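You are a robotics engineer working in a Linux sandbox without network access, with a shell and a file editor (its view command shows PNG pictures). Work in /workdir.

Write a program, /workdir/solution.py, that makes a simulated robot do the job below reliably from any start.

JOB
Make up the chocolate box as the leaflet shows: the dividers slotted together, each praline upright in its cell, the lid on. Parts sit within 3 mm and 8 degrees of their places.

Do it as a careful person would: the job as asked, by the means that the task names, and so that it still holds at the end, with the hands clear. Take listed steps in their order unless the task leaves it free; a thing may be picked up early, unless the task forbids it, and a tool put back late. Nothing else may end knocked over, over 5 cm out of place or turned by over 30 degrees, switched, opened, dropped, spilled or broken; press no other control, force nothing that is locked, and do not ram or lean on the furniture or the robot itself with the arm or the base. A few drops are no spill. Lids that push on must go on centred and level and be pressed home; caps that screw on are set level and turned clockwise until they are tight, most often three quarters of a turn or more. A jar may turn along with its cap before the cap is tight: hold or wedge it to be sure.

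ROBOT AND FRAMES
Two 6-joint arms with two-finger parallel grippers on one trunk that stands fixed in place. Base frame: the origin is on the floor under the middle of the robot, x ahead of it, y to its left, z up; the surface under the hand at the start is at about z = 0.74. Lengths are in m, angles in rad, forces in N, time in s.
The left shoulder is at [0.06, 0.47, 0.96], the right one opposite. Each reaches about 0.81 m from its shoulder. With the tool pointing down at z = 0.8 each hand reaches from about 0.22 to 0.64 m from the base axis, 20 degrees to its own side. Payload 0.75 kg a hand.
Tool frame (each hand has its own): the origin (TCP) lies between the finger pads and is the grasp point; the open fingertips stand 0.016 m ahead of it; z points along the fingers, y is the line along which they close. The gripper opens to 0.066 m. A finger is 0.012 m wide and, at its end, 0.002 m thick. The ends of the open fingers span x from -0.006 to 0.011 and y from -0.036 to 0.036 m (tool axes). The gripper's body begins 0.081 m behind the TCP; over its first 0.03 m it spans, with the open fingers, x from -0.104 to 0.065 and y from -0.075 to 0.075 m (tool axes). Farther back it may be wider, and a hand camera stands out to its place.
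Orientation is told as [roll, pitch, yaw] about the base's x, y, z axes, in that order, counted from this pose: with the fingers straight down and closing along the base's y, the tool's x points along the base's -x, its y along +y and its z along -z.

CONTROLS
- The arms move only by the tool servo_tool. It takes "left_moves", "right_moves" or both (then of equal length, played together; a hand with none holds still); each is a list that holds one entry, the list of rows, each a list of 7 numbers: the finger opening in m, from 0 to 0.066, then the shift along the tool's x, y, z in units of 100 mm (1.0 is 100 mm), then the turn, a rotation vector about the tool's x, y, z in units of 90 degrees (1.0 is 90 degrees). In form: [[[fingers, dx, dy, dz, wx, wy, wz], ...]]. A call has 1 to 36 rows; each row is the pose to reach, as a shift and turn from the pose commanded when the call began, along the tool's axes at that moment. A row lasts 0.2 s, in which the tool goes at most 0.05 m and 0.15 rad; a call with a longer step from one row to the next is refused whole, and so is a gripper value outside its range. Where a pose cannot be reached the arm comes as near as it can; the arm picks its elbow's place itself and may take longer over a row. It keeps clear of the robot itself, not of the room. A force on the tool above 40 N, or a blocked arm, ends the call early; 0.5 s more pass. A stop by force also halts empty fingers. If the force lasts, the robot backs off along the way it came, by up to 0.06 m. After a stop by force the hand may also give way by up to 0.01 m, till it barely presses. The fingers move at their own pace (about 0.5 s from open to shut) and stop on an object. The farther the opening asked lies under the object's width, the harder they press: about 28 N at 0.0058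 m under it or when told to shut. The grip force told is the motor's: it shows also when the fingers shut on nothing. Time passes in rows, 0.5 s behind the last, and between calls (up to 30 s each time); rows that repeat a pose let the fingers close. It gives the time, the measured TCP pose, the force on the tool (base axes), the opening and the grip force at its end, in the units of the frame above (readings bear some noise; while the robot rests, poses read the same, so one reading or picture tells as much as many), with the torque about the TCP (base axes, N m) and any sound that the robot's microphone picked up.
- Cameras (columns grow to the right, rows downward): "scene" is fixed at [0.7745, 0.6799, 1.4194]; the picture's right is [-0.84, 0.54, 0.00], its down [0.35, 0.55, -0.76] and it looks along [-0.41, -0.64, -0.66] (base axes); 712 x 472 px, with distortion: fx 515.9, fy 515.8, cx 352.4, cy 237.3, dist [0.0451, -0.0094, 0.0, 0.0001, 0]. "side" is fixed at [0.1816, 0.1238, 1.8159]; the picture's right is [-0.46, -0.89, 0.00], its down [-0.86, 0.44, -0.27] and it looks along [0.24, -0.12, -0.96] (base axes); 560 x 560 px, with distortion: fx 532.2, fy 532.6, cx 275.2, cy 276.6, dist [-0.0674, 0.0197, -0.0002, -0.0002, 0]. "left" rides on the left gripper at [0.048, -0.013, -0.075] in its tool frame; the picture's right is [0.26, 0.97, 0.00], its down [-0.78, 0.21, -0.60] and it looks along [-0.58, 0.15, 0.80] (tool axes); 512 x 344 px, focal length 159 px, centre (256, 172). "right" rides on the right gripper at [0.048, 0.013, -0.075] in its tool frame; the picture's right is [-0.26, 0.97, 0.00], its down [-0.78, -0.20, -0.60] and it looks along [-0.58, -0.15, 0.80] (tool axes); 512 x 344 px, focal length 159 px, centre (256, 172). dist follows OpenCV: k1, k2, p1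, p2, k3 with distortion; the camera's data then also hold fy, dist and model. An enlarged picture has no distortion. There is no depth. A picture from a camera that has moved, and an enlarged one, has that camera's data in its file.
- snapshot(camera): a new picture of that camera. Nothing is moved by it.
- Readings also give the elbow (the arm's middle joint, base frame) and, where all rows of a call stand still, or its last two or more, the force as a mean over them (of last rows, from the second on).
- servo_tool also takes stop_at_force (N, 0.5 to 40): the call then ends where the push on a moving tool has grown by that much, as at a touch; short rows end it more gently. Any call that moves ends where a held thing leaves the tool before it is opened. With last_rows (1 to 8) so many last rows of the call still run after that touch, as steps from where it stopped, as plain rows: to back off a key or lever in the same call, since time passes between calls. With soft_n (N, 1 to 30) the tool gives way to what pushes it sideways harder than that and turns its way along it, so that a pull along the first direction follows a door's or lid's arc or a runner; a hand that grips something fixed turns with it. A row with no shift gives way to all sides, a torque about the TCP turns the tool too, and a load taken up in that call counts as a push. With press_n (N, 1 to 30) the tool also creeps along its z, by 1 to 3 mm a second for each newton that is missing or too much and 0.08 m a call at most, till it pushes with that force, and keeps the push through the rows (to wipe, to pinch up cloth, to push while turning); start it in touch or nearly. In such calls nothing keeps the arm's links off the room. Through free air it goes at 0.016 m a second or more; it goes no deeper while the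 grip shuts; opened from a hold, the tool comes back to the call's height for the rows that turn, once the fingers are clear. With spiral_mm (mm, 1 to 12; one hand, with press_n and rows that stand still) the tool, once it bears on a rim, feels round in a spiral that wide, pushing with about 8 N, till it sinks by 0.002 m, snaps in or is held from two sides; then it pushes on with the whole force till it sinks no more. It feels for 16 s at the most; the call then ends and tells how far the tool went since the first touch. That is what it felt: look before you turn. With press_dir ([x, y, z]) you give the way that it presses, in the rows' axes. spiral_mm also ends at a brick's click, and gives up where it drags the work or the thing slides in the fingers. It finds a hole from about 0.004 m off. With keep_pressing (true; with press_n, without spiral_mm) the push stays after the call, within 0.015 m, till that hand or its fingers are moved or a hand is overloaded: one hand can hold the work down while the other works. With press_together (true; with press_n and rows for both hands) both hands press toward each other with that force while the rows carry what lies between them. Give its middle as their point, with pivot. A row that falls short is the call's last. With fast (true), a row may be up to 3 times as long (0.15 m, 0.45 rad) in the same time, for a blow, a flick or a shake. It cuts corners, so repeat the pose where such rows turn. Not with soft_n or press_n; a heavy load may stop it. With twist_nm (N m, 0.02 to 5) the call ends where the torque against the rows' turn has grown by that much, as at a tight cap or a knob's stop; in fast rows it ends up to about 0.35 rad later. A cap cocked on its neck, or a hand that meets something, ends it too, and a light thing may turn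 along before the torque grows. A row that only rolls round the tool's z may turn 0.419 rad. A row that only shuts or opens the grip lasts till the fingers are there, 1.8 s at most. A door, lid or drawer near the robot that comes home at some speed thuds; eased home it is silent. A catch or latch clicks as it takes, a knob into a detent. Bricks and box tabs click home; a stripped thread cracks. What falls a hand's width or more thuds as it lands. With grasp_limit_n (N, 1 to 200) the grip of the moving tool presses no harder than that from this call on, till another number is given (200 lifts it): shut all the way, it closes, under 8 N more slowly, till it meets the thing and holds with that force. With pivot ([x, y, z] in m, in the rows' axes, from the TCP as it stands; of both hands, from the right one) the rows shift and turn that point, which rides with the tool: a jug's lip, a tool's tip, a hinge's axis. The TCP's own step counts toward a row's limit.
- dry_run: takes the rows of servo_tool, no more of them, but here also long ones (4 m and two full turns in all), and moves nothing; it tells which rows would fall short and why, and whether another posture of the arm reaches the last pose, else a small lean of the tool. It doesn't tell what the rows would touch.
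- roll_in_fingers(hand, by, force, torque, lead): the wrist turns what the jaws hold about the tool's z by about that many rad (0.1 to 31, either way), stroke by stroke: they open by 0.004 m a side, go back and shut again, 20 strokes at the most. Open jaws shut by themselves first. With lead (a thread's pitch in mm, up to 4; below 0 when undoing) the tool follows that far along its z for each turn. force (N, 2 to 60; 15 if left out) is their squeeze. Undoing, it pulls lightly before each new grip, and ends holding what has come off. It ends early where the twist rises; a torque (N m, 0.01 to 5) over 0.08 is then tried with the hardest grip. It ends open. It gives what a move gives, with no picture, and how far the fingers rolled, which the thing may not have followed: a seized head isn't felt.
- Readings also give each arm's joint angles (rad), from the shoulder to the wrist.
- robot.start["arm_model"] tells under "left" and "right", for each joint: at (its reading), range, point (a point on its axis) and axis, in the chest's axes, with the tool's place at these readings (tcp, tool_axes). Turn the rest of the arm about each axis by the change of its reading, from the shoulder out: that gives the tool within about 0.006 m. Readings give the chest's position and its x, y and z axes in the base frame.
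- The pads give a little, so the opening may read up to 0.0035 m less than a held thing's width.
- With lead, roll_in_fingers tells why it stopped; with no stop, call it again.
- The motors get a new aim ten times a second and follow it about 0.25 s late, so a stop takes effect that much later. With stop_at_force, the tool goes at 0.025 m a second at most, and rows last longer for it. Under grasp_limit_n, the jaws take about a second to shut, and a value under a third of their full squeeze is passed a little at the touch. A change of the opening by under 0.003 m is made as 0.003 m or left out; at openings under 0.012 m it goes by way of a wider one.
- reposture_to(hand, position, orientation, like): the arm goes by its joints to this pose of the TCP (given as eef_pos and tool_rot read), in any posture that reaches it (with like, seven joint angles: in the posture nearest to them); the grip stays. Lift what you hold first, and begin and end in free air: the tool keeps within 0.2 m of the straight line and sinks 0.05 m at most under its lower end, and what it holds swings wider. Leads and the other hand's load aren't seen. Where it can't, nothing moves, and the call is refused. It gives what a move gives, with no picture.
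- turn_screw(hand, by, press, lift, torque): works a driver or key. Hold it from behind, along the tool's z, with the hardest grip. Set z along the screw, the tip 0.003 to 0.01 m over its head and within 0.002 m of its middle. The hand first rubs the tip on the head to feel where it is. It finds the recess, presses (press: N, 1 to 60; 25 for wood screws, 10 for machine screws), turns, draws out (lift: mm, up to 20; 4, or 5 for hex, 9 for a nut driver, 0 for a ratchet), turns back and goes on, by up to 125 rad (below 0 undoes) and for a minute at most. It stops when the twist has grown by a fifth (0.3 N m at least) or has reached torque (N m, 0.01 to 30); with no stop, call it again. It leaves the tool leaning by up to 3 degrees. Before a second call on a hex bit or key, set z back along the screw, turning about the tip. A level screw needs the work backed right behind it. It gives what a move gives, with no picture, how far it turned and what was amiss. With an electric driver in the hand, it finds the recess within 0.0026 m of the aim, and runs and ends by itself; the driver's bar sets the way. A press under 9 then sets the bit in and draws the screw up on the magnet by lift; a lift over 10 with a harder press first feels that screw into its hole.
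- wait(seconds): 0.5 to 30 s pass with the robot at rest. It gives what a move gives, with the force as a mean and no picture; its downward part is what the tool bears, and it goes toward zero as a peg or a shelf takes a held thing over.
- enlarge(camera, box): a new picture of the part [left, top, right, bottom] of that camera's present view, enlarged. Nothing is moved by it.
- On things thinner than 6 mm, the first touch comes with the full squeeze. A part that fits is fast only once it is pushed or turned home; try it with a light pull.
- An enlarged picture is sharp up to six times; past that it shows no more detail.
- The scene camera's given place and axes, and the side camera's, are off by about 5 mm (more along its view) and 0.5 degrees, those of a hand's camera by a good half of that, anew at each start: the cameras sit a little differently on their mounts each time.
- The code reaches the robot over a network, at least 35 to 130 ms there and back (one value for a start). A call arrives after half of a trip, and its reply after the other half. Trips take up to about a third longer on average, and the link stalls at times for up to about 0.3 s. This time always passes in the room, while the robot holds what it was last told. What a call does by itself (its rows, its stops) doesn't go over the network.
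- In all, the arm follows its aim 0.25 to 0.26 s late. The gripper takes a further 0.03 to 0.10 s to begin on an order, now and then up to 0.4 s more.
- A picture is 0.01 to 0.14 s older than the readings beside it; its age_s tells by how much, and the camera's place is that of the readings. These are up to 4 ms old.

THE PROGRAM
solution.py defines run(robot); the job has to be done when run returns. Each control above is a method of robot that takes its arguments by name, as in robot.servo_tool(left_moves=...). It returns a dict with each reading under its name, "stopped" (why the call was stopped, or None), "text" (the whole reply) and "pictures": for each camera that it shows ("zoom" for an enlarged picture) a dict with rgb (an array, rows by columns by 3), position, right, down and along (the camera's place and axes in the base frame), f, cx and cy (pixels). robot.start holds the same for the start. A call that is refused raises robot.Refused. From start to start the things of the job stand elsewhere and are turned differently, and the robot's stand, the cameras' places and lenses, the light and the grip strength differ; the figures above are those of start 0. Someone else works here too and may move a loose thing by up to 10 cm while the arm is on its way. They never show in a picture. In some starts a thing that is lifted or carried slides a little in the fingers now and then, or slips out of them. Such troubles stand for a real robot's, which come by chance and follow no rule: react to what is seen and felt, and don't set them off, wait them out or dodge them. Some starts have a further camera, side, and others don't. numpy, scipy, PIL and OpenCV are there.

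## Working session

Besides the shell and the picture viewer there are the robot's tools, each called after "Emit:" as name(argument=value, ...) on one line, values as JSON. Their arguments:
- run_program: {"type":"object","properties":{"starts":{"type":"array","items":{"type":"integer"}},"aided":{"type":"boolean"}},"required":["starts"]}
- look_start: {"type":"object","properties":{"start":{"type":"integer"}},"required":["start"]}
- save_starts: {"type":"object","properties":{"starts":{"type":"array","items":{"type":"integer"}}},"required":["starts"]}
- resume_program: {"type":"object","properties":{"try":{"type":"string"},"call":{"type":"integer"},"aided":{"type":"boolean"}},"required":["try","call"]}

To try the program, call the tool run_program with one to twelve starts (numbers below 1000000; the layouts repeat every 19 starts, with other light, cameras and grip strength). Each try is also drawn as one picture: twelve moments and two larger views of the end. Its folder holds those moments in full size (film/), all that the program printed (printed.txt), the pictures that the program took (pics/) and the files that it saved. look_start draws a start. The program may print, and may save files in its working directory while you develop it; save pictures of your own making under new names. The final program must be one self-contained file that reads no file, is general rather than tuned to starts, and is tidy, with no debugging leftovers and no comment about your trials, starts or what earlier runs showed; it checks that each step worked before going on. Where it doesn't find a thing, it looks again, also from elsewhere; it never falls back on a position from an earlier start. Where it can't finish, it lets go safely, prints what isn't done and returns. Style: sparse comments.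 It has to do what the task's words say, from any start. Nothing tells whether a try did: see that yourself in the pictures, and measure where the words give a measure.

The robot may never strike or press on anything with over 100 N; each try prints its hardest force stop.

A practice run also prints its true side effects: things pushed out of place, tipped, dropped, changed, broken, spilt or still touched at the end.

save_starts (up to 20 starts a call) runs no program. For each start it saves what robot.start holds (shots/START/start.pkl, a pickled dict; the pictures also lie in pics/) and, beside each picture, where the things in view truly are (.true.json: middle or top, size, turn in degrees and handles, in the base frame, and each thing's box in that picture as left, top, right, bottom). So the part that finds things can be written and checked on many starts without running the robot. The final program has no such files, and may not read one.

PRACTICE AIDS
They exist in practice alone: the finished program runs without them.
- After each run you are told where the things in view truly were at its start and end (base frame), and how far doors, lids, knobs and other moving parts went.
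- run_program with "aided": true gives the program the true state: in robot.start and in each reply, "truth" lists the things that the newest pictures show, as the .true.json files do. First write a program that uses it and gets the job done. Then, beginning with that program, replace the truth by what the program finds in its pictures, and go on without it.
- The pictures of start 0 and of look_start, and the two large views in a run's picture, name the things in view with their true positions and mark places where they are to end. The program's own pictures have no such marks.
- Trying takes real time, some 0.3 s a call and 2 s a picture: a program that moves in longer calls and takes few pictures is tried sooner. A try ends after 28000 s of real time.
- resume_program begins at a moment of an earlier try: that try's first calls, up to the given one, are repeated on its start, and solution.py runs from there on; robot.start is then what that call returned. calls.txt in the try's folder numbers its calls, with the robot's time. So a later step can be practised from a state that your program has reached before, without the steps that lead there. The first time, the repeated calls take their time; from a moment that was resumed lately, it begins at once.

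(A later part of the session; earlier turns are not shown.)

Emit:
run_program(starts=[19,46,47,74,79,83])

```text
start 19: the program ran to its end; ended at 1176 s after 994 calls; force stops 0; side effects: none; picture: runs/026_start19/film.png
truly, at the start (base frame, m): chocolate box middle [0.457, 0.015, 0.755], turned -112.0 degrees; long divider middle [0.558, 0.287, 0.756], turned -102.0 degrees; short divider middle [0.507, 0.38, 0.756], turned -102.0 degrees; short divider middle [0.482, 0.263, 0.756], turned -102.0 degrees; short divider middle [0.416, 0.267, 0.756], turned -102.0 degrees; red praline middle [0.374, -0.179, 0.756], turned -118.0 degrees; gold praline middle [0.29, -0.151, 0.753], turned -178.0 degrees; blue praline middle [0.31, -0.217, 0.757], turned -153.0 degrees; white praline middle [0.507, -0.338, 0.756], turned 77.0 degrees; blue praline middle [0.583, -0.221, 0.757], turned -34.0 degrees; white praline middle [0.521, -0.279, 0.756], turned 93.0 degrees; gold praline middle [0.326, -0.328, 0.756], turned 179.0 degrees; red praline middle [0.418, -0.289, 0.756], turned 136.0 degrees; chocolate box lid middle [0.354, 0.351, 0.765], turned -102.0 degrees; chocolate box parts board middle [0.456, -0.265, 0.743], turned -77.0 degrees; chocolate box parts board middle [0.45, 0.331, 0.746], turned -102.0 degrees
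truly, at the end (base frame, m): chocolate box middle [0.325, 0.032, 0.755], turned -99.0 degrees; long divider middle [0.324, 0.032, 0.753], turned -100.0 degrees; short divider middle [0.331, 0.071, 0.753], turned -9.0 degrees; short divider middle [0.478, 0.264, 0.756], turned -102.0 degrees; short divider middle [0.413, 0.267, 0.756], turned -102.0 degrees; red praline middle [0.374, -0.179, 0.756], turned -118.0 degrees; gold praline middle [0.29, -0.151, 0.753], turned -178.0 degrees; blue praline middle [0.31, -0.217, 0.757], turned -153.0 degrees; white praline middle [0.507, -0.338, 0.756], turned 77.0 degrees; blue praline middle [0.583, -0.221, 0.757], turned -34.0 degrees; white praline middle [0.521, -0.279, 0.756], turned 93.0 degrees; gold praline middle [0.326, -0.328, 0.756], turned 179.0 degrees; red praline middle [0.418, -0.289, 0.756], turned 136.0 degrees; chocolate box lid middle [0.351, 0.352, 0.765], turned -102.0 degrees; chocolate box parts board middle [0.447, 0.332, 0.746], turned -102.0 degrees; chocolate box parts board middle [0.456, -0.265, 0.743], turned -77.0 degrees

start 46: the program ran to its end; ended at 1061 s after 933 calls; force stops 0; side effects: none; picture: runs/026_start46/film.png
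truly, at the start (base frame, m): chocolate box middle [0.507, 0.097, 0.755], turned -91.0 degrees; long divider middle [0.558, 0.419, 0.756], turned -80.0 degrees; short divider middle [0.475, 0.486, 0.756], turned -80.0 degrees; short divider middle [0.495, 0.368, 0.756], turned -80.0 degrees; short divider middle [0.433, 0.347, 0.756], turned -80.0 degrees; red praline middle [0.596, -0.018, 0.754], turned 32.0 degrees; gold praline middle [0.523, -0.171, 0.756], turned 20.0 degrees; blue praline middle [0.292, -0.057, 0.757], turned 137.0 degrees; white praline middle [0.322, -0.097, 0.756], turned -87.0 degrees; blue praline middle [0.568, -0.212, 0.757], turned 167.0 degrees; white praline middle [0.325, -0.231, 0.756], turned 178.0 degrees; gold praline middle [0.366, -0.046, 0.756], turned -95.0 degrees; red praline middle [0.393, -0.205, 0.756], turned 65.0 degrees; chocolate box lid middle [0.364, 0.331, 0.765], turned 91.0 degrees; chocolate box parts board middle [0.453, -0.169, 0.743], turned -83.0 degrees
truly, at the end (base frame, m): chocolate box middle [0.359, 0.063, 0.755], turned -28.0 degrees; long divider middle [0.359, 0.064, 0.753], turned -28.0 degrees; short divider middle [0.323, 0.083, 0.753], turned 62.0 degrees; short divider middle [0.494, 0.368, 0.756], turned -80.0 degrees; short divider middle [0.431, 0.347, 0.756], turned -80.0 degrees; red praline middle [0.596, -0.018, 0.754], turned 32.0 degrees; gold praline middle [0.523, -0.171, 0.756], turned 20.0 degrees; blue praline middle [0.292, -0.057, 0.757], turned 137.0 degrees; white praline middle [0.322, -0.097, 0.756], turned -87.0 degrees; blue praline middle [0.568, -0.212, 0.757], turned 167.0 degrees; white praline middle [0.325, -0.231, 0.756], turned 178.0 degrees; gold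 praline middle [0.366, -0.046, 0.756], turned -95.0 degrees; red praline middle [0.393, -0.205, 0.756], turned 65.0 degrees; chocolate box lid middle [0.362, 0.331, 0.765], turned 91.0 degrees; chocolate box parts board middle [0.453, -0.169, 0.743], turned -83.0 degrees; chocolate box parts board middle [0.439, 0.419, 0.746], turned -80.0 degrees

start 47: the program ran to its end; ended at 693 s after 671 calls; force stops 0; side effects: none; picture: runs/026_start47/film.png
truly, at the start (base frame, m): chocolate box middle [0.505, 0.096, 0.755], turned 133.0 degrees; long divider middle [0.573, 0.339, 0.756], turned -91.0 degrees; short divider middle [0.504, 0.42, 0.756], turned -91.0 degrees; short divider middle [0.502, 0.3, 0.756], turned -91.0 degrees; short divider middle [0.437, 0.291, 0.756], turned -91.0 degrees; red praline middle [0.464, -0.34, 0.756], turned 32.0 degrees; gold praline middle [0.513, -0.177, 0.756], turned -78.0 degrees; blue praline middle [0.577, -0.276, 0.757], turned -1.0 degrees; white praline middle [0.381, -0.178, 0.756], turned 135.0 degrees; blue praline middle [0.415, -0.28, 0.757], turned -95.0 degrees; white praline middle [0.293, -0.08, 0.756], turned -100.0 degrees; gold praline middle [0.48, -0.126, 0.756], turned 30.0 degrees; red praline middle [0.517, -0.251, 0.756], turned 105.0 degrees; chocolate box lid middle [0.338, 0.328, 0.765], turned -91.0 degrees; chocolate box parts board middle [0.439, -0.205, 0.743], turned -88.0 degrees; chocolate box parts board middle [0.458, 0.361, 0.746], turned -91.0 degrees
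truly, at the end (base frame, m): chocolate box middle [0.33, 0.036, 0.755], turned 81.0 degrees; long divider middle [0.32, 0.038, 0.744], turned -99.0 degrees; short divider middle [0.336, 0.075, 0.755], turned -8.0 degrees; short divider middle [0.506, 0.3, 0.756], turned -91.0 degrees; short divider middle [0.441, 0.292, 0.756], turned -91.0 degrees; red praline middle [0.464, -0.34, 0.756], turned 32.0 degrees; gold praline middle [0.513, -0.177, 0.756], turned -78.0 degrees; blue praline middle [0.577, -0.276, 0.757], turned -1.0 degrees; white praline middle [0.381, -0.178, 0.756], turned 135.0 degrees; blue praline middle [0.415, -0.28, 0.757], turned -95.0 degrees; white praline middle [0.293, -0.08, 0.756], turned -100.0 degrees; gold praline middle [0.48, -0.126, 0.756], turned 30.0 degrees; red praline middle [0.517, -0.251, 0.756], turned 105.0 degrees; chocolate box lid middle [0.341, 0.329, 0.765], turned -91.0 degrees; chocolate box parts board middle [0.439, -0.205, 0.743], turned -88.0 degrees; chocolate box parts board middle [0.463, 0.361, 0.746], turned -91.0 degrees
", line 2168, in run
    d.run(); table.packed.pop()
    ~~~~~^^
  File "solution.py", line 1400, in run
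    raise Trouble("a divider could not be set")
<run_path>.Trouble: a divider could not be set

start 74: the program ran to its end; ended at 943 s after 919 calls; force stops 0; side effects: none; picture: runs/026_start74/film.png
truly, at the start (base frame, m): chocolate box middle [0.468, 0.045, 0.755], turned -76.0 degrees; long divider middle [0.515, 0.274, 0.756], turned -90.0 degrees; short divider middle [0.444, 0.354, 0.756], turned -90.0 degrees; short divider middle [0.445, 0.234, 0.756], turned -90.0 degrees; short divider middle [0.381, 0.223, 0.756], turned -90.0 degrees; red praline middle [0.391, -0.405, 0.756], turned -91.0 degrees; gold praline middle [0.355, -0.149, 0.756], turned 134.0 degrees; blue praline middle [0.391, -0.323, 0.757], turned 24.0 degrees; white praline middle [0.269, -0.178, 0.756], turned -49.0 degrees; blue praline middle [0.501, -0.304, 0.757], turned -111.0 degrees; white praline middle [0.466, -0.378, 0.756], turned -84.0 degrees; gold praline middle [0.522, -0.177, 0.756], turned -111.0 degrees; red praline middle [0.454, -0.214, 0.756], turned -31.0 degrees; chocolate box lid middle [0.373, 0.399, 0.765], turned 83.0 degrees; chocolate box parts board middle [0.4, 0.293, 0.746], turned -90.0 degrees; chocolate box parts board middle [0.396, -0.278, 0.743], turned -93.0 degrees
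truly, at the end (base frame, m): chocolate box middle [0.287, 0.037, 0.755], turned -67.0 degrees; long divider middle [0.288, 0.036, 0.753], turned -68.0 degrees; short divider middle [0.445, 0.354, 0.756], turned -90.0 degrees; short divider middle [0.446, 0.234, 0.756], turned -89.0 degrees; short divider middle [0.272, 0.073, 0.753], turned 23.0 degrees; red praline middle [0.391, -0.405, 0.756], turned -91.0 degrees; gold praline middle [0.355, -0.149, 0.756], turned 134.0 degrees; blue praline middle [0.391, -0.323, 0.757], turned 24.0 degrees; white praline middle [0.269, -0.178, 0.756], turned -49.0 degrees; blue praline middle [0.501, -0.304, 0.757], turned -111.0 degrees; white praline middle [0.466, -0.378, 0.756], turned -84.0 degrees; gold praline middle [0.522, -0.177, 0.756], turned -111.0 degrees; red praline middle [0.454, -0.214, 0.756], turned -31.0 degrees; chocolate box lid middle [0.373, 0.399, 0.765], turned 83.0 degrees; chocolate box parts board middle [0.401, 0.294, 0.746], turned -89.0 degrees; chocolate box parts board middle [0.396, -0.278, 0.743], turned -93.0 degrees

start 79: the program ran to its end; ended at 1208 s after 1079 calls; force stops 0; side effects: none; picture: runs/026_start79/film.png
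truly, at the start (base frame, m): chocolate box middle [0.515, 0.121, 0.755], turned 157.0 degrees; long divider middle [0.574, 0.383, 0.756], turned -86.0 degrees; short divider middle [0.499, 0.457, 0.756], turned -86.0 degrees; short divider middle [0.507, 0.338, 0.756], turned -86.0 degrees; short divider middle [0.443, 0.323, 0.756], turned -86.0 degrees; red praline middle [0.27, -0.236, 0.751], turned 93.0 degrees; gold praline middle [0.491, -0.261, 0.756], turned 99.0 degrees; blue praline middle [0.329, -0.06, 0.757], turned -134.0 degrees; white praline middle [0.466, -0.023, 0.75], turned -46.0 degrees; blue praline middle [0.56, -0.239, 0.757], turned 115.0 degrees; white praline middle [0.394, -0.108, 0.756], turned 106.0 degrees; gold praline middle [0.41, -0.236, 0.756], turned -143.0 degrees; red praline middle [0.367, -0.323, 0.756], turned 57.0 degrees; chocolate box lid middle [0.36, 0.387, 0.765], turned -86.0 degrees; chocolate box parts board middle [0.451, -0.199, 0.743], turned -95.0 degrees; chocolate box parts board middle [0.458, 0.394, 0.746], turned -86.0 degrees
truly, at the end (base frame, m): chocolate box middle [0.365, 0.055, 0.755], turned 148.0 degrees; long divider middle [0.365, 0.055, 0.753], turned -31.0 degrees; short divider middle [0.331, 0.076, 0.753], turned 58.0 degrees; short divider middle [0.508, 0.337, 0.756], turned -86.0 degrees; short divider middle [0.444, 0.323, 0.756], turned -86.0 degrees; red praline middle [0.27, -0.236, 0.751], turned 93.0 degrees; gold praline middle [0.491, -0.261, 0.756], turned 99.0 degrees; blue praline middle [0.329, -0.06, 0.757], turned -134.0 degrees; white praline middle [0.466, -0.023, 0.75], turned -46.0 degrees; blue praline middle [0.56, -0.239, 0.757], turned 115.0 degrees;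 white praline middle [0.394, -0.108, 0.756], turned 106.0 degrees; gold praline middle [0.41, -0.236, 0.756], turned -143.0 degrees; red praline middle [0.367, -0.323, 0.756], turned 57.0 degrees; chocolate box lid middle [0.362, 0.387, 0.765], turned -86.0 degrees; chocolate box parts board middle [0.451, -0.199, 0.743], turned -95.0 degrees; chocolate box parts board middle [0.459, 0.394, 0.746], turned -86.0 degrees

start 83: the program ran to its end; ended at 1011 s after 932 calls; force stops 0; side effects: none; picture: runs/026_start83/film.png
truly, at the start (base frame, m): chocolate box middle [0.497, 0.159, 0.755], turned -170.0 degrees; long divider middle [0.563, 0.4, 0.756], turned -89.0 degrees; short divider middle [0.492, 0.48, 0.756], turned -89.0 degrees; short divider middle [0.493, 0.36, 0.756], turned -89.0 degrees; short divider middle [0.428, 0.349, 0.756], turned -89.0 degrees; red praline middle [0.461, -0.217, 0.756], turned -42.0 degrees; gold praline middle [0.275, -0.088, 0.752], turned 93.0 degrees; blue praline middle [0.625, -0.021, 0.75], turned -8.0 degrees; white praline middle [0.558, -0.093, 0.756], turned 44.0 degrees; blue praline middle [0.404, -0.15, 0.757], turned -157.0 degrees; white praline middle [0.518, -0.24, 0.756], turned -8.0 degrees; gold praline middle [0.303, -0.133, 0.756], turned -149.0 degrees; red praline middle [0.486, -0.09, 0.756], turned -13.0 degrees; chocolate box lid middle [0.323, 0.502, 0.764], turned 88.0 degrees; chocolate box parts board middle [0.45, -0.163, 0.743], turned -87.0 degrees; chocolate box parts board middle [0.448, 0.419, 0.746], turned -89.0 degrees
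truly, at the end (base frame, m): chocolate box middle [0.372, 0.065, 0.755], turned 152.0 degrees; long divider middle [0.372, 0.065, 0.753], turned -27.0 degrees; short divider middle [0.407, 0.047, 0.754], turned -117.0 degrees; short divider middle [0.492, 0.36, 0.756], turned -89.0 degrees; short divider middle [0.427, 0.349, 0.756], turned -89.0 degrees; red praline middle [0.461, -0.217, 0.756], turned -42.0 degrees; gold praline middle [0.275, -0.088, 0.752], turned 93.0 degrees; blue praline middle [0.625, -0.021, 0.75], turned -8.0 degrees; white praline middle [0.558, -0.093, 0.756], turned 44.0 degrees; blue praline middle [0.404, -0.15, 0.757], turned -157.0 degrees; white praline middle [0.518, -0.24, 0.756], turned -8.0 degrees; gold praline middle [0.303, -0.133, 0.756], turned -149.0 degrees; red praline middle [0.486, -0.09, 0.756], turned -13.0 degrees; chocolate box lid middle [0.322, 0.502, 0.764], turned 88.0 degrees; chocolate box parts board middle [0.45, -0.163, 0.743], turned -87.0 degrees; chocolate box leaflet middle [0.762, 0.208, 0.873], turned -99.0 degrees
pped(f"the {self.side} arm was stopped: {reason}")
<run_path>.Stopped: the left arm was stopped: stopped in row 2 (left hand): the held thing left the tool; the commanded pose is now the measured one
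```

```bash
cd /workdir; ls; wc -l src/*.py; ls runs | tail -20; grep -n -i -E "left the tool|ON TOP|slid" runs/026_*/log.txt | head -60
```

```text
build.py
dev
pics
runs
shots
solution.py
src
src_v1
src_v2
src_v3
src_v4
src_v5
start0
truth.py
v
    94 src/10_geom.py
   205 src/20_vision.py
    90 src/30_shapes.py
   244 src/40_arm.py
   146 src/50_find.py
    84 src/55_pralines_seen.py
   186 src/60_cell.py
   275 src/70_table.py
   271 src/75_dividers.py
   313 src/80_pralines.py
   156 src/85_lid.py
    57 src/90_run.py
  2121 total
024_start73
024_start74
025_start45
025_start53
025_start61
025_start68
025_start76
025_start77
025_start78
025_start79
025_start80
025_start81
025_start82
025_start83
026_start19
026_start46
026_start47
026_start74
026_start79
026_start83
runs/026_start83/log.txt:623:STOP left stopped in row 2 (left hand): the held thing left the tool; the commanded pose is now the measured one [ 6.2 -7.5  1. ] 1008.8 <[402.3  34.7 837.2] [154.6  91.7  -0.1]>
runs/026_start83/log.txt:643:<run_path>.Stopped: the left arm was stopped: stopped in row 2 (left hand): the held thing left the tool; the commanded pose is now the measured one
```

```bash
cd /workdir; cat src/75_dividers.py; cat dev/x9.py
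```

```text
# ---------------------------------------------------------------- dividers

LONG_PLACE = flat(0, 0, FLOOR, 0)
SHORT_PLACES = [flat(x * MM, 0, FLOOR, np.pi / 2) for x in (0, 40, -40)]
IN_HOLDER = (1 * MM, 2 * MM, 0.5 * MM, 1.5 * DEG, 0.1 * DEG, 1.5 * DEG)
IN_HAND = (4 * MM, 0.5 * MM, 4 * MM, 2 * DEG, 4 * DEG, 0.5 * DEG)
KNOWN_IN_HAND = (0.3 * MM, 0.4 * MM, 0.2 * MM, 0.3 * DEG, 0.2 * DEG, 0.4 * DEG)
IN_BOX = (0.5 * MM, 3 * MM, 3 * MM, 2 * DEG, 1 * DEG, 3 * DEG)
ENTRY = RIM - FLOOR


def shifted(pose, lengthwise=(0,), up=(0,)):
    return [pose @ Pose([x * MM, 0, z * MM]) for x in lengthwise for z in up]


def drawn_to_end(view, pose):
    """A short divider's pose, slid lengthwise to where the view shows its nearer end."""
    shifts, end = np.arange(-20, 20, 0.05) * MM, np.sign((pose.inv @ view.pose.p)[0]) * SHORT.length / 2 * MM
    at, beyond = view.project(pose @ [[x, 0, DIVIDER_HEIGHT] for x in (end, end + np.sign(end) * MM)])
    scale = norm(beyond - at)
    edge, found = find_edges(view, at[None], (beyond - at)[None] / scale, GOLD, 14 * scale)
    misses = view.project(pose @ [[end + x, 0, DIVIDER_HEIGHT] for x in shifts]) - edge
    return pose @ Pose([shifts[np.linalg.norm(misses, axis=1).argmin()] * found[0], 0, 0])


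class DividerStep:
    """The left hand sets one divider, watched by the right hand's camera."""

    def __init__(self, table, kind, place):
        self.table, self.arm, self.kind, self.place = table, table.left, kind, place
        self.held, self.inside, self.lost_at = None, False, None
        self.strict, self.bias, self.along, self.depth = 3, np.zeros(3), kind.along, kind.depth

    def run(self):
        for _ in range(16):
            try:
                if self.holds():
                    if self.enter():
                        self.seat()
                elif not self.inside:
                    self.fetch()
                elif self.correct():
                    return self.table.packed.append((self.kind, self.place))
            except Stopped:
                self.lost_at = self.arm.pose.p
        raise Trouble("a divider could not be set")

    def grasp(self, pose):
        arm = self.arm
        tool = level(pose, pose.p[2]) @ pinch(self.along, 0, DIVIDER_HEIGHT - self.depth, 0)
        lean = np.clip((arm.stretch(tool) - 0.58) / 0.2, 0, 0.07)
        R = turn(np.cross(tool.p - arm.chain.shoulder, UP) / arm.stretch(tool) * lean)
        return Pose(tool @ [0, 0, TIP], R @ tool.R) @ Pose([0, 0, -TIP])

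    def handy(self, pose):
        """The way round in which the hand best reaches it."""
        ways = [way for way in both_ways(pose) if self.arm.can(self.grasp(way) + UP * 0.04, 0.6)]
        if not ways:
            raise Trouble("a divider is out of reach")
        return min(ways, key=lambda way: abs(wrap(way.yaw - self.arm.bearing(way.p))))

    def pinch(self, pose):
        arm, goal = self.arm, self.grasp(pose)
        arm.opening = 0.016
        arm.line(goal + UP * 0.012, goal, step=0.006)
        arm.trim(goal, (0, 0, TIP), (0.8, 0.8, 1.2), 8)
        self.held = Pose((arm.pose.inv @ pose).p * [1, 0, 1], goal.R.T @ level(pose, 0).R)
        arm.grip(0, grasp_limit_n=200)
        log('pinched',round(arm.gap*1e3,2),arm.pose.inv@pose)  #DBG
        return self.holds()

    def holds(self):
        return self.arm.opening == 0 and 0.2 * MM < self.arm.gap < 3.5 * MM

    def let_go(self):
        arm = self.arm
        arm.grip(0.014)
        arm.line(arm.pose + UP * 0.016, arm.pose + UP * 0.046, step=0.008)

    def fetch(self):
        table, arm, kind = self.table, self.arm, self.kind
        if self.lost_at is not None or not table.dividers[kind]:
            self.search(arm.chain.shoulder + [0.38, -0.15, 0] if self.lost_at is None else self.lost_at)
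        pose = self.handy(table.dividers[kind].pop())
        self.lost_at = pose.p
        arm.opening = 0.036
        table.travel(arm, self.grasp(pose) + UP * 0.05)
        for shifts, sigma, reach in ((range(-21, 22, 7), STANDING, (8, 4, 2, 1)), ((0,), IN_HOLDER, (3, 1.5, 1))):
            view = table.zoom(arm, corners(kind, pose), (8 + max(shifts)) * MM)
            fit = Fit.best([view], [*kind, *kind.holder], shifted(pose, shifts), [SHINE, GOLD], sigma, reach)
            log('close',view.n,fit.pose,round(fit.share,2),fit.count); keep(view,[(kind,fit.pose)],[fit])  #DBG
            if fit.share < 0.4:
                return
            pose = fit.pose
            arm.line(self.grasp(pose) + UP * 0.02, step=0.01)
        if self.pinch(pose):
            arm.line(arm.pose + UP * 0.012, step=0.006)
        else:
            self.let_go()

    def search(self, near):
        self.arm.opening = WIDE
        for views in self.table.searches(self.arm, np.r_[near[:2], TABLE]):
            self.table.find_dividers(views, self.kind)
            if self.table.dividers[self.kind]:
                return self.table.station()
        raise Trouble("a divider is not found")

    def tool(self, height, askew=0):
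        return self.table.box @ (self.place + self.bias) @ flat(0, 0, height, askew * self.kind.skew) @ self.held.inv

    def fit(self, views, guesses, sigma):
        table = self.table
        others = [(BOX, table.box)] + [(kind, table.box @ place) for kind, place in table.packed
                                       if kind is not self.kind or norm(place.p - self.place.p) > MM]
        fit = Fit.best(views, self.kind, guesses, [SHINE, GOLD], sigma, others=others)
        log('  fit: hand',self.arm.pose.inv@fit.pose,'place',(table.box@self.place).inv@turned_like(fit.pose,table.box@self.place),round(fit.share,2),fit.count,self.arm.force); [keep(v,[(self.kind,fit.pose)],[fit]) for v in views]  #DBG
        return fit

    def measure(self, sigma):
        """Measures the box and the divider in the hand; tells whether both were seen."""
        guess = self.arm.pose @ self.held
        views = self.table.watch([(self.kind, guess)])
        if not views:
            return False
        fit = self.fit_held(views, [guess], sigma)
        if fit.share < 0.6 and sigma is IN_HAND:
            tilted = [guess @ moved([0, 0, 0, 0, angle * DEG, 0]) for angle in (-8, 0, 8)]
            lengthwise = (-12, -6, 0, 6, 12) if self.kind is LONG else (0,)
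            slid = self.fit_held(views, [pose for each in tilted for pose in shifted(each, lengthwise, (0, -5, 5))], sigma)
            fit = slid if slid.share > fit.share + 0.05 else fit
        if fit.share > 0.4:
            self.held = self.arm.pose.inv @ fit.pose
        if self.kind is SHORT:
            self.find_slot(views)
        return True

    def fit_held(self, views, guesses, sigma):
        if self.kind is SHORT:
            sigma = (0.2 * MM, *sigma[1:])
            guesses = [drawn_to_end(views[0], self.fit(views, guesses, sigma).pose)]
        return self.fit(views, guesses, sigma)

    def find_slot(self, views):
        """Shifts the aim toward where the long divider stands."""
        table = self.table
        others = [(BOX, table.box), (SHORT, self.arm.pose @ self.held)] + table.contents(table.box)[1:]
        fit = Fit(views, LONG, table.box @ LONG_PLACE, [SHINE, GOLD], (0.5 * MM, 2 * MM, 0.3 * MM, 1 * DEG, 0.2 * DEG, 2 * DEG), (3, 1.5, 1), others=others)
        slot = table.box.inv @ fit.pose @ [self.place.p[0], 0, DIVIDER_HEIGHT / 2]
        log('  slot',slot*1e3,round(fit.share,2),fit.count); [keep(v,[(LONG,fit.pose)],[fit]) for v in views]  #DBG
        if fit.share > 0.5:
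            self.bias = np.clip(slot - self.place.p, -1.2 * MM, 1.2 * MM) * [0.5, 1, 0]

    def choose_way(self):
        table, arm, best = self.table, self.arm, None
        for self.place in both_ways(self.place):
            tool = self.tool(0)
            cost = arm.stretch(tool) + 0.02 * tool.R[:, 0] @ (table.box.p - table.right.camera.p)
            if all(arm.can(self.tool(0.04, askew), 0.595) for askew in (0, 1)) and (best is None or cost < best[0]):
                best = cost, self.place
        if best is None:
            raise Trouble("the box is out of reach")
        self.place = best[1]

    def aim(self, height, askew, within):
        """Tells whether it got there; it backs off from what it lands on."""
        arm, goal, middle = self.arm, self.tool(height, askew), self.held @ [0, 0, DIVIDER_HEIGHT / 2]
        arm.line(goal, step=0.004)
        if (arm.pose @ middle - goal @ middle)[2] > 4.5 * MM:
            log('  blocked',height,goal.inv@arm.pose,arm.force)  #DBG
            arm.line(arm.pose + UP * 0.004)
            return False
        arm.trim(goal, middle, within)
        return True

    def enter(self):
        """Lowers the divider askew between the walls and turns it straight there; tells whether it got in."""
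        table, arm = self.table, self.arm
        low = 0.005 if self.kind is LONG else ENTRY - 0.003
        self.choose_way()
        table.travel(arm, self.tool(ENTRY + 0.012, 1))
        if not self.measure(IN_HAND):
            table.recover_box()
            return False
        self.inside = True
        return (self.aim(ENTRY + 0.003, 1, (1.2, 1.2, 1.5)) and self.measure(IN_HAND) and self.aim(ENTRY + 0.003, 1, (1.2, 1.2, 1.5))
                and self.aim(low, 1, (0.9, 0.9, 1)) and self.aim(low, 0, (0.8, 0.8, 1.2)))

    def height(self):
        return ((self.table.box @ self.place).inv @ self.arm.pose @ self.held).p[2]

    def seat(self):
        """Lowers it to the floor, a short one through the slots, and lets go; if it lands on something, lifts it out."""
        arm = self.arm
        above = 0.0015 if self.kind is LONG else 0.0125
        for _ in range(4):
            arm.line(self.tool(above + 0.001), step=0.004)
            if self.height() > above + 0.006:
                log('  ON TOP',self.height(),arm.force)  #DBG
                return arm.line(arm.pose + UP * 0.025, step=0.005)
            self.measure(KNOWN_IN_HAND)
            if self.aim(above, 0, (0.6, 0.6, 1.2)) and self.kind is SHORT:
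                arm.line(self.tool(0.006), step=0.003)
                log('  mouth',(self.table.box @ self.place).inv @ arm.pose @ self.held,arm.force)  #DBG
                arm.trim(self.tool(0.005), self.held.p, (1.2, 1.2, 1.8), 6)
                if self.height() < 0.008:
                    arm.line(self.tool(0.001), step=0.003)
            log('  seat',_,(self.table.box @ self.place).inv @ arm.pose @ self.held,arm.force,round(arm.gap*1e3,2))  #DBG
            if not self.holds() or self.height() < 0.0075:
                break
        return self.let_go() if not self.holds() or self.height() < 0.016 else arm.line(arm.pose + UP * 0.025, step=0.005)

    def inspect(self):
        """Where the divider stands, from its place."""
        table, arm = self.table, self.arm
        for _ in range(3):
            above = self.grasp(self.handy(table.box @ self.place)) + UP * 0.046
            aside = table.box.R[:, 0] * 0.055 * (self.kind is SHORT)
            arm.opening = WIDE
            poses = sorted([above + aside, above + -aside], key=arm.stretch) + [above]
            if not any(arm.can(pose, 0.6) and table.visit(arm, pose) for pose in poses):
                continue
            views = table.watch([(self.kind, table.box @ self.place)])
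            if views:
                place = table.box @ self.place
                turned = [place @ flat(0, 0, 0, angle * DEG) for angle in (-13, -6, 6, 13) if self.kind is SHORT]
                fit = self.fit(views, shifted(place, up=(0, 5, 10)) + turned, IN_BOX)
                return place.inv @ fit.pose if fit.share > 0.5 else None
            table.recover_box()
        raise Trouble("the box is not seen")

    def correct(self):
        """Tells whether the divider sits in its place; if it is off, sets it anew."""
        miss = self.inspect()
        if miss is None:
            raise Trouble("a divider has fallen")
        aside = max(abs((miss @ [x, 0, 0.01])[1]) for x in (-0.04, 0.04))
        log(' CHECK',self.kind.length,miss,round(aside*1e3,1))  #DBG
        centred = self.kind is SHORT or aside < 1.4 * MM and (abs((miss @ [0, 0, 0.01])[1]) < 0.8 * MM or self.strict <= 0)
        if centred and aside < 2.5 * MM and miss.p[2] < 2 * MM and miss.tilt < 6 * DEG:
            return True
        self.strict -= 1
        pose = self.handy(self.table.box @ self.place @ miss)
        self.place = turned_like(self.place, self.table.box.inv @ pose)
        self.table.travel(self.arm, self.grasp(pose) + UP * 0.03)
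        if self.pinch(pose):
            self.seat()
        else:
            self.let_go()
        return False

    def straighten(self):
        """Squares a short divider again that has turned during packing; there is little room between the pralines."""
        arm, self.along, self.depth = self.arm, 10 * MM, 4.5 * MM
        for _ in range(3):
            miss = self.inspect()
            log(' SQUARE',miss,true_miss(self.table,0,self.place))  #DBG
            if miss is None or abs(miss.yaw) < 4 * DEG:
                return
            goal = self.grasp(self.handy(self.table.box @ self.place))
            arm.opening = 0.0122
            self.table.travel(arm, goal + UP * 0.03)
            for pose in (goal + UP * 0.009, goal):
                arm.line(pose, step=0.005)
                arm.trim(pose, (0, 0, TIP), (0.8, 0.6, 1), 10)
            arm.grip(0, grasp_limit_n=200)
            log('  squared',arm.gap,goal.inv@arm.pose)  #DBG
            arm.grip(0.0122)
            arm.line(arm.pose + UP * 0.016, arm.pose + UP * 0.046, step=0.008)




def run(robot):
    table = Table(robot); S=steps(table)
    try:
        for name,f in S[:2]+S[3:5]:
            table.tag=name; log('STEP',name,table.left.reply['t']); persist(f)
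        d=DividerStep(table,SHORT,SHORT_PLACES[1]); arm=table.left
        d.run(); table.packed.pop()
        for k in range(18):
            log('STEP cycle',k,arm.reply['t'])
            pose=d.handy(table.box@d.place); d.place=turned_like(d.place,table.box.inv@pose)
            table.travel(arm,d.grasp(pose)+UP*.03)
            if not d.pinch(pose): d.let_go(); continue
            arm.line(arm.pose+UP*.035,step=.006)
            table.travel(arm,pinch(.42,.33,.8,0))
            d.run(); table.packed.pop()
    except Exception: import traceback; log(traceback.format_exc()); print(traceback.format_exc()[-200:])
    dump(table)
```

```bash
cd /workdir; tail -60 runs/026_start47/log.txt | cut -c1-190; echo ======; sed -n 605,645p runs/026_start83/log.txt | cut -c1-190
```

```text
  fit: hand <[11.4 -0.3 30.2] [   1.3 -179.7    0.1]> place <[-0.4 -0.7 11.2] [ 0.4  0.6 -0.8]> 0.44 116 [ 2.1 -3.5 -6.3]
  fit: hand <[11.  -0.3 30.2] [   1.3 -179.6    0.1]> place <[-0.1 -0.7 11.2] [ 0.4  0.7 -0.8]> 0.45 121 [ 2.1 -3.5 -6.3]
  slot [39.93  0.99 13.67] 0.02 11
     trim 1 True [-0.4  0.1 -0.5  0.2] [-0.7  0.1 -0.7] [-0.4  0.4 -0.5]
  mouth <[ 0.8 -0.9  5.8] [-0.2  0.   0.3]> [-2.9  4.6  3.4]
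     trim 0 True [-0.7  0.4 -0.8 -0.3] [-0.7  0.4 -0.8] [-0.7  0.4 -0.8]
  seat 0 <[ 1.  -0.9  1. ] [-0.2 -0.1  0.3]> [ 1.9 -2.9  8.7] 0.8
  watch 143 <[326.1  32.8 739.9] [ 0.1 -0.1 82.1]> 0.95 227
  watch 144 <[327.9  32.  739.7] [-0.3 -0.4 82. ]> 0.98 448
  fit: hand <[ 12.4 -56.   75.2] [  -0.8 -176.9    0.2]> place <[-0.4 -1.3  2.3] [-0.2  2.9  1.2]> 0.71 235 [ 7.9 -8.3 -5. ]
 CHECK 77 <[-0.4 -1.3  2.3] [-0.2  2.9  1.2]> 2.1
     trim 1 True [-0.7  0.8 -0.1  0.1] [-0.7  0.8 -0.1] [0.9 1.2 0.9]
pinched 0.8 <[12.3  1.4 30.6] [   0.3 -177.2    0.2]>
  watch 145 <[325.6  32.5 740.3] [ 0.  -0.1 82.3]> 0.9 176
  watch 146 <[327.3  32.1 739.7] [-0.3 -0.5 82.3]> 0.97 389
  fit: hand <[11.4 -0.3 29.9] [   0.9 -179.6    0.2]> place <[ 0.1  0.6 13.3] [ 0.6  0.9 -0.6]> 0.49 134 [ 1.9 -3.7 -6.9]
  fit: hand <[11.4 -0.9 30. ] [   2.4 -179.1    0.2]> place <[ 0.   0.  13.3] [ 0.6  1.4 -1.6]> 0.63 177 [ 1.9 -3.7 -6.9]
  slot [40.04  0.48 13.65] 0.02 13
     trim 6 True [-0.  -0.2 -0.4  0.1] [-1.  -0.9 -1.5] [ 0.3 -0.2 -0. ]
  mouth <[-0.2  1.2  5.3] [0.2 0.4 0.4]> [ 1.8 -1.1  3. ]
     trim 1 True [-0.7 -0.4  0.2 -0.5] [-0.7 -0.4 -0.3] [ 1.5 -0.3  0.2]
  seat 0 <[0.2 0.2 2.6] [-0.2  0.2 -0. ]> [-4.5  5.4  4.6] 0.8
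  watch 147 <[326.5  32.8 739.8] [ 0.1 -0.1 82.1]> 0.9 197
  watch 148 <[328.   32.1 739.7] [-0.3 -0.4 82. ]> 0.97 442
  fit: hand <[ 10.8 -54.3  74.2] [  -1.9 -176.9   -0.5]> place <[-0.7 -0.2  2.3] [-0.4  3.   1.5]> 0.73 236 [  7.8 -10.4  -3.5]
 CHECK 77 <[-0.7 -0.2  2.3] [-0.4  3.   1.5]> 1.2
     trim 5 True [ 0.1 -0.2  0.3 -0.5] [-2.8 -1.4 -2.6] [ 1.  -0.   2.2]
pinched 0.8 <[11.7 -1.  29.4] [   0.6 -177.    -0.7]>
  watch 149 <[326.9  32.8 740.2] [ 0.  -0.1 81.6]> 0.89 175
  watch 150 <[328.9  32.2 739.7] [-0.3 -0.5 81.5]> 0.96 386
  fit: hand <[11.8 -0.3 29.6] [   1.1 -179.9    0.1]> place <[-0.  -1.5 12.9] [ 0.2  0.3 -0. ]> 0.36 97 [-0.1 -0.2 -7.5]
  fit: hand <[11.  -0.4 29.6] [   1.3 -179.8    0.2]> place <[ 0.8 -1.5 13. ] [ 0.3  0.3 -0.1]> 0.43 114 [-0.1 -0.2 -7.5]
  slot [39.96  1.19 13.72] 0.02 10
     trim 6 True [-0.5 -0.6 -0.8 -0.1] [-1.4 -0.6 -0.8] [ 1.   0.9 -0.4]
  mouth <[ 1.7 -0.4  6.3] [0.  0.1 0. ]> [-2.6  5.2  3. ]
     trim 0 True [-1.  -0.6 -1.3 -0. ] [-1.  -0.6 -1.3] [-1.  -0.6 -1.3]
  seat 0 <[ 0.7 -0.5  1.9] [0.1 0.1 0.2]> [ 1.1 -0.4  6. ] 0.8
  watch 151 <[327.6  33.3 739.7] [ 0.1 -0.1 81.5]> 0.95 223
  watch 152 <[329.   32.6 739.7] [-0.3 -0.4 81.3]> 0.97 444
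  fit: hand <[ 13.7 -55.7  74.1] [  -1.2 -177.6   -0.1]> place <[-0.8 -1.   2.3] [-0.3  2.4  0.9]> 0.71 242 [ 8.8 -9.  -4.7]
 CHECK 77 <[-0.8 -1.   2.3] [-0.3  2.4  0.9]> 1.5
     trim 3 True [-0.8 -0.4 -0.4  0.1] [-1.3 -0.4 -0.4] [ 0.9 -0.1  2.1]
pinched 0.8 <[11.9 -0.5 30.7] [  -0.3 -177.7   -0.6]>
  watch 153 <[326.7  33.7 740.4] [-0.  -0.1 81.6]> 0.91 179
  watch 154 <[328.5  33.1 739.7] [-0.3 -0.4 81.5]> 0.97 389
  fit: hand <[12.4  0.  30.5] [   1.2 -179.7    0.1]> place <[ 0.6 -1.2 13.2] [ 0.3  0.6 -0.9]> 0.42 113 [-0.7  0.4 -6.6]
  fit: hand <[12.3  0.  30.5] [   1.2 -179.6    0.2]> place <[ 0.7 -1.2 13.2] [ 0.3  0.7 -1. ]> 0.39 103 [-0.7  0.4 -6.6]
  slot [39.96  0.59 13.7 ] 0.03 17
     trim 4 True [-0.3 -0.1 -1.   0.1] [-0.5 -0.1 -1. ] [-0.2  1.  -0.5]
  mouth <[0.6 0.1 4.5] [ 0.1  0.1 -0. ]> [-0.4  2.1  3.5]
     trim 0 True [ 0.1 -0.2  0.5  0. ] [ 0.1 -0.2  0.5] [ 0.1 -0.2  0.5]
  seat 0 <[ 0.6 -0.5  1.6] [-0.1  0.1 -0. ]> [-1.7  0.6  5.9] 0.8
Traceback (most recent call last):
  File "solution.py", line 2168, in run
    d.run(); table.packed.pop()
    ~~~~~^^
  File "solution.py", line 1400, in run
    raise Trouble("a divider could not be set")
<run_path>.Trouble: a divider could not be set

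======
     trim 4 True [-0.3 -0.5 -0.  -0.3] [-1.2 -1.3 -1.3] [-0.1 -0.5  1.3]
     trim 3 True [ 0.1  0.7 -0.6 -0.3] [-1.6 -0.  -1.7] [0.6 0.7 2. ]
  watch 211 <[371.2  64.7 740.4] [  0.    0.3 -28.3]> 0.87 279
  watch 212 <[372.9  64.3 740.2] [ -0.1   0.  -28.3]> 0.8 318
  fit: hand <[12.4 -0.2 30.4] [   0.  -179.7    1.5]> place <[-0.   0.7 14.8] [-0.2 -0.   0. ]> 0.64 117 [-1.1  0.4  4.2]
  fit: hand <[12.5 -0.3 30.2] [  -0.1 -179.6    1.3]> place <[-0.1  0.6 14.9] [-0.3  0.   0.1]> 0.64 118 [-1.1  0.4  4.2]
  slot [39.2   0.35 13.3 ] 0.87 592
     trim 1 True [-0.6  0.3 -0.5 -0.2] [-1.6  0.3 -1.3] [-0.6  0.5 -0.5]
  mouth <[0.  0.5 5.6] [-0.1 -0.1  0.1]> [-1.2  1.9  4. ]
     trim 0 True [-0.   0.3 -0.6 -0.1] [-0.   0.3 -0.6] [-0.   0.3 -0.6]
  seat 0 <[-0.7 -1.   1.1] [-0.3  0.2  0.1]> [-3.7  4.3  2.3] 0.7
  watch 213 <[371.5  65.  740.2] [ -0.   -0.3 -28.5]> 0.93 361
  watch 214 <[372.9  64.  740.1] [ -0.   -0.  -28.5]> 0.8 328
  fit: hand <[11.2 55.8 77.3] [179.4  -0.1  -0.1]> place <[-0.5 -1.3  0. ] [-0.5 -0.1  0.2]> 0.94 260 [0.1 0.9 3.9]
 CHECK 77 <[-0.5 -1.3  0. ] [-0.5 -0.1  0.2]> 1.3
STEP cycle 16 998.1
     trim 2 True [-0.2 -0.6 -0.2 -0. ] [-0.2 -0.9 -0.2] [ 0.9 -0.6  1.5]
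pinched 0.7 <[11.6 -0.6 32.3] [   0.1 -179.9    0.2]>
STOP left stopped in row 2 (left hand): the held thing left the tool; the commanded pose is now the measured one [ 6.2 -7.5  1. ] 1008.8 <[402.3  34.7 837.2] [154.6  91.7  -0.1]>
anchor left [ 0.  -0.2 -0.1 -0.   0.1  0.1] [[0.0, -0.2, 0.3, 0.2, -0.1, -0.0], [0.0, -0.3, 0.5, -0.1, -0.1, -0.2]] None
Traceback (most recent call last):
  File "solution.py", line 2167, in run
    table.travel(arm,pinch(.42,.33,.8,0))
    ~~~~~~~~~~~~^^^^^^^^^^^^^^^^^^^^^^^^^
  File "solution.py", line 978, in travel
    self.rise(arm)
    ~~~~~~~~~^^^^^
  File "solution.py", line 993, in rise
    arm.line(arm.pose + UP * missing)
    ~~~~~~~~^^^^^^^^^^^^^^^^^^^^^^^^^
  File "solution.py", line 608, in line
    self.follow(path, **options)
    ~~~~~~~~~~~^^^^^^^^^^^^^^^^^
  File "solution.py", line 585, in follow
    self.send(aims, **options)
    ~~~~~~~~~^^^^^^^^^^^^^^^^^
  File "solution.py", line 550, in send
    raise Stopped(f"the {self.side} arm was stopped: {reason}")
<run_path>.Stopped: the left arm was stopped: stopped in row 2 (left hand): the held thing left the tool; the commanded pose is now the measured one
```

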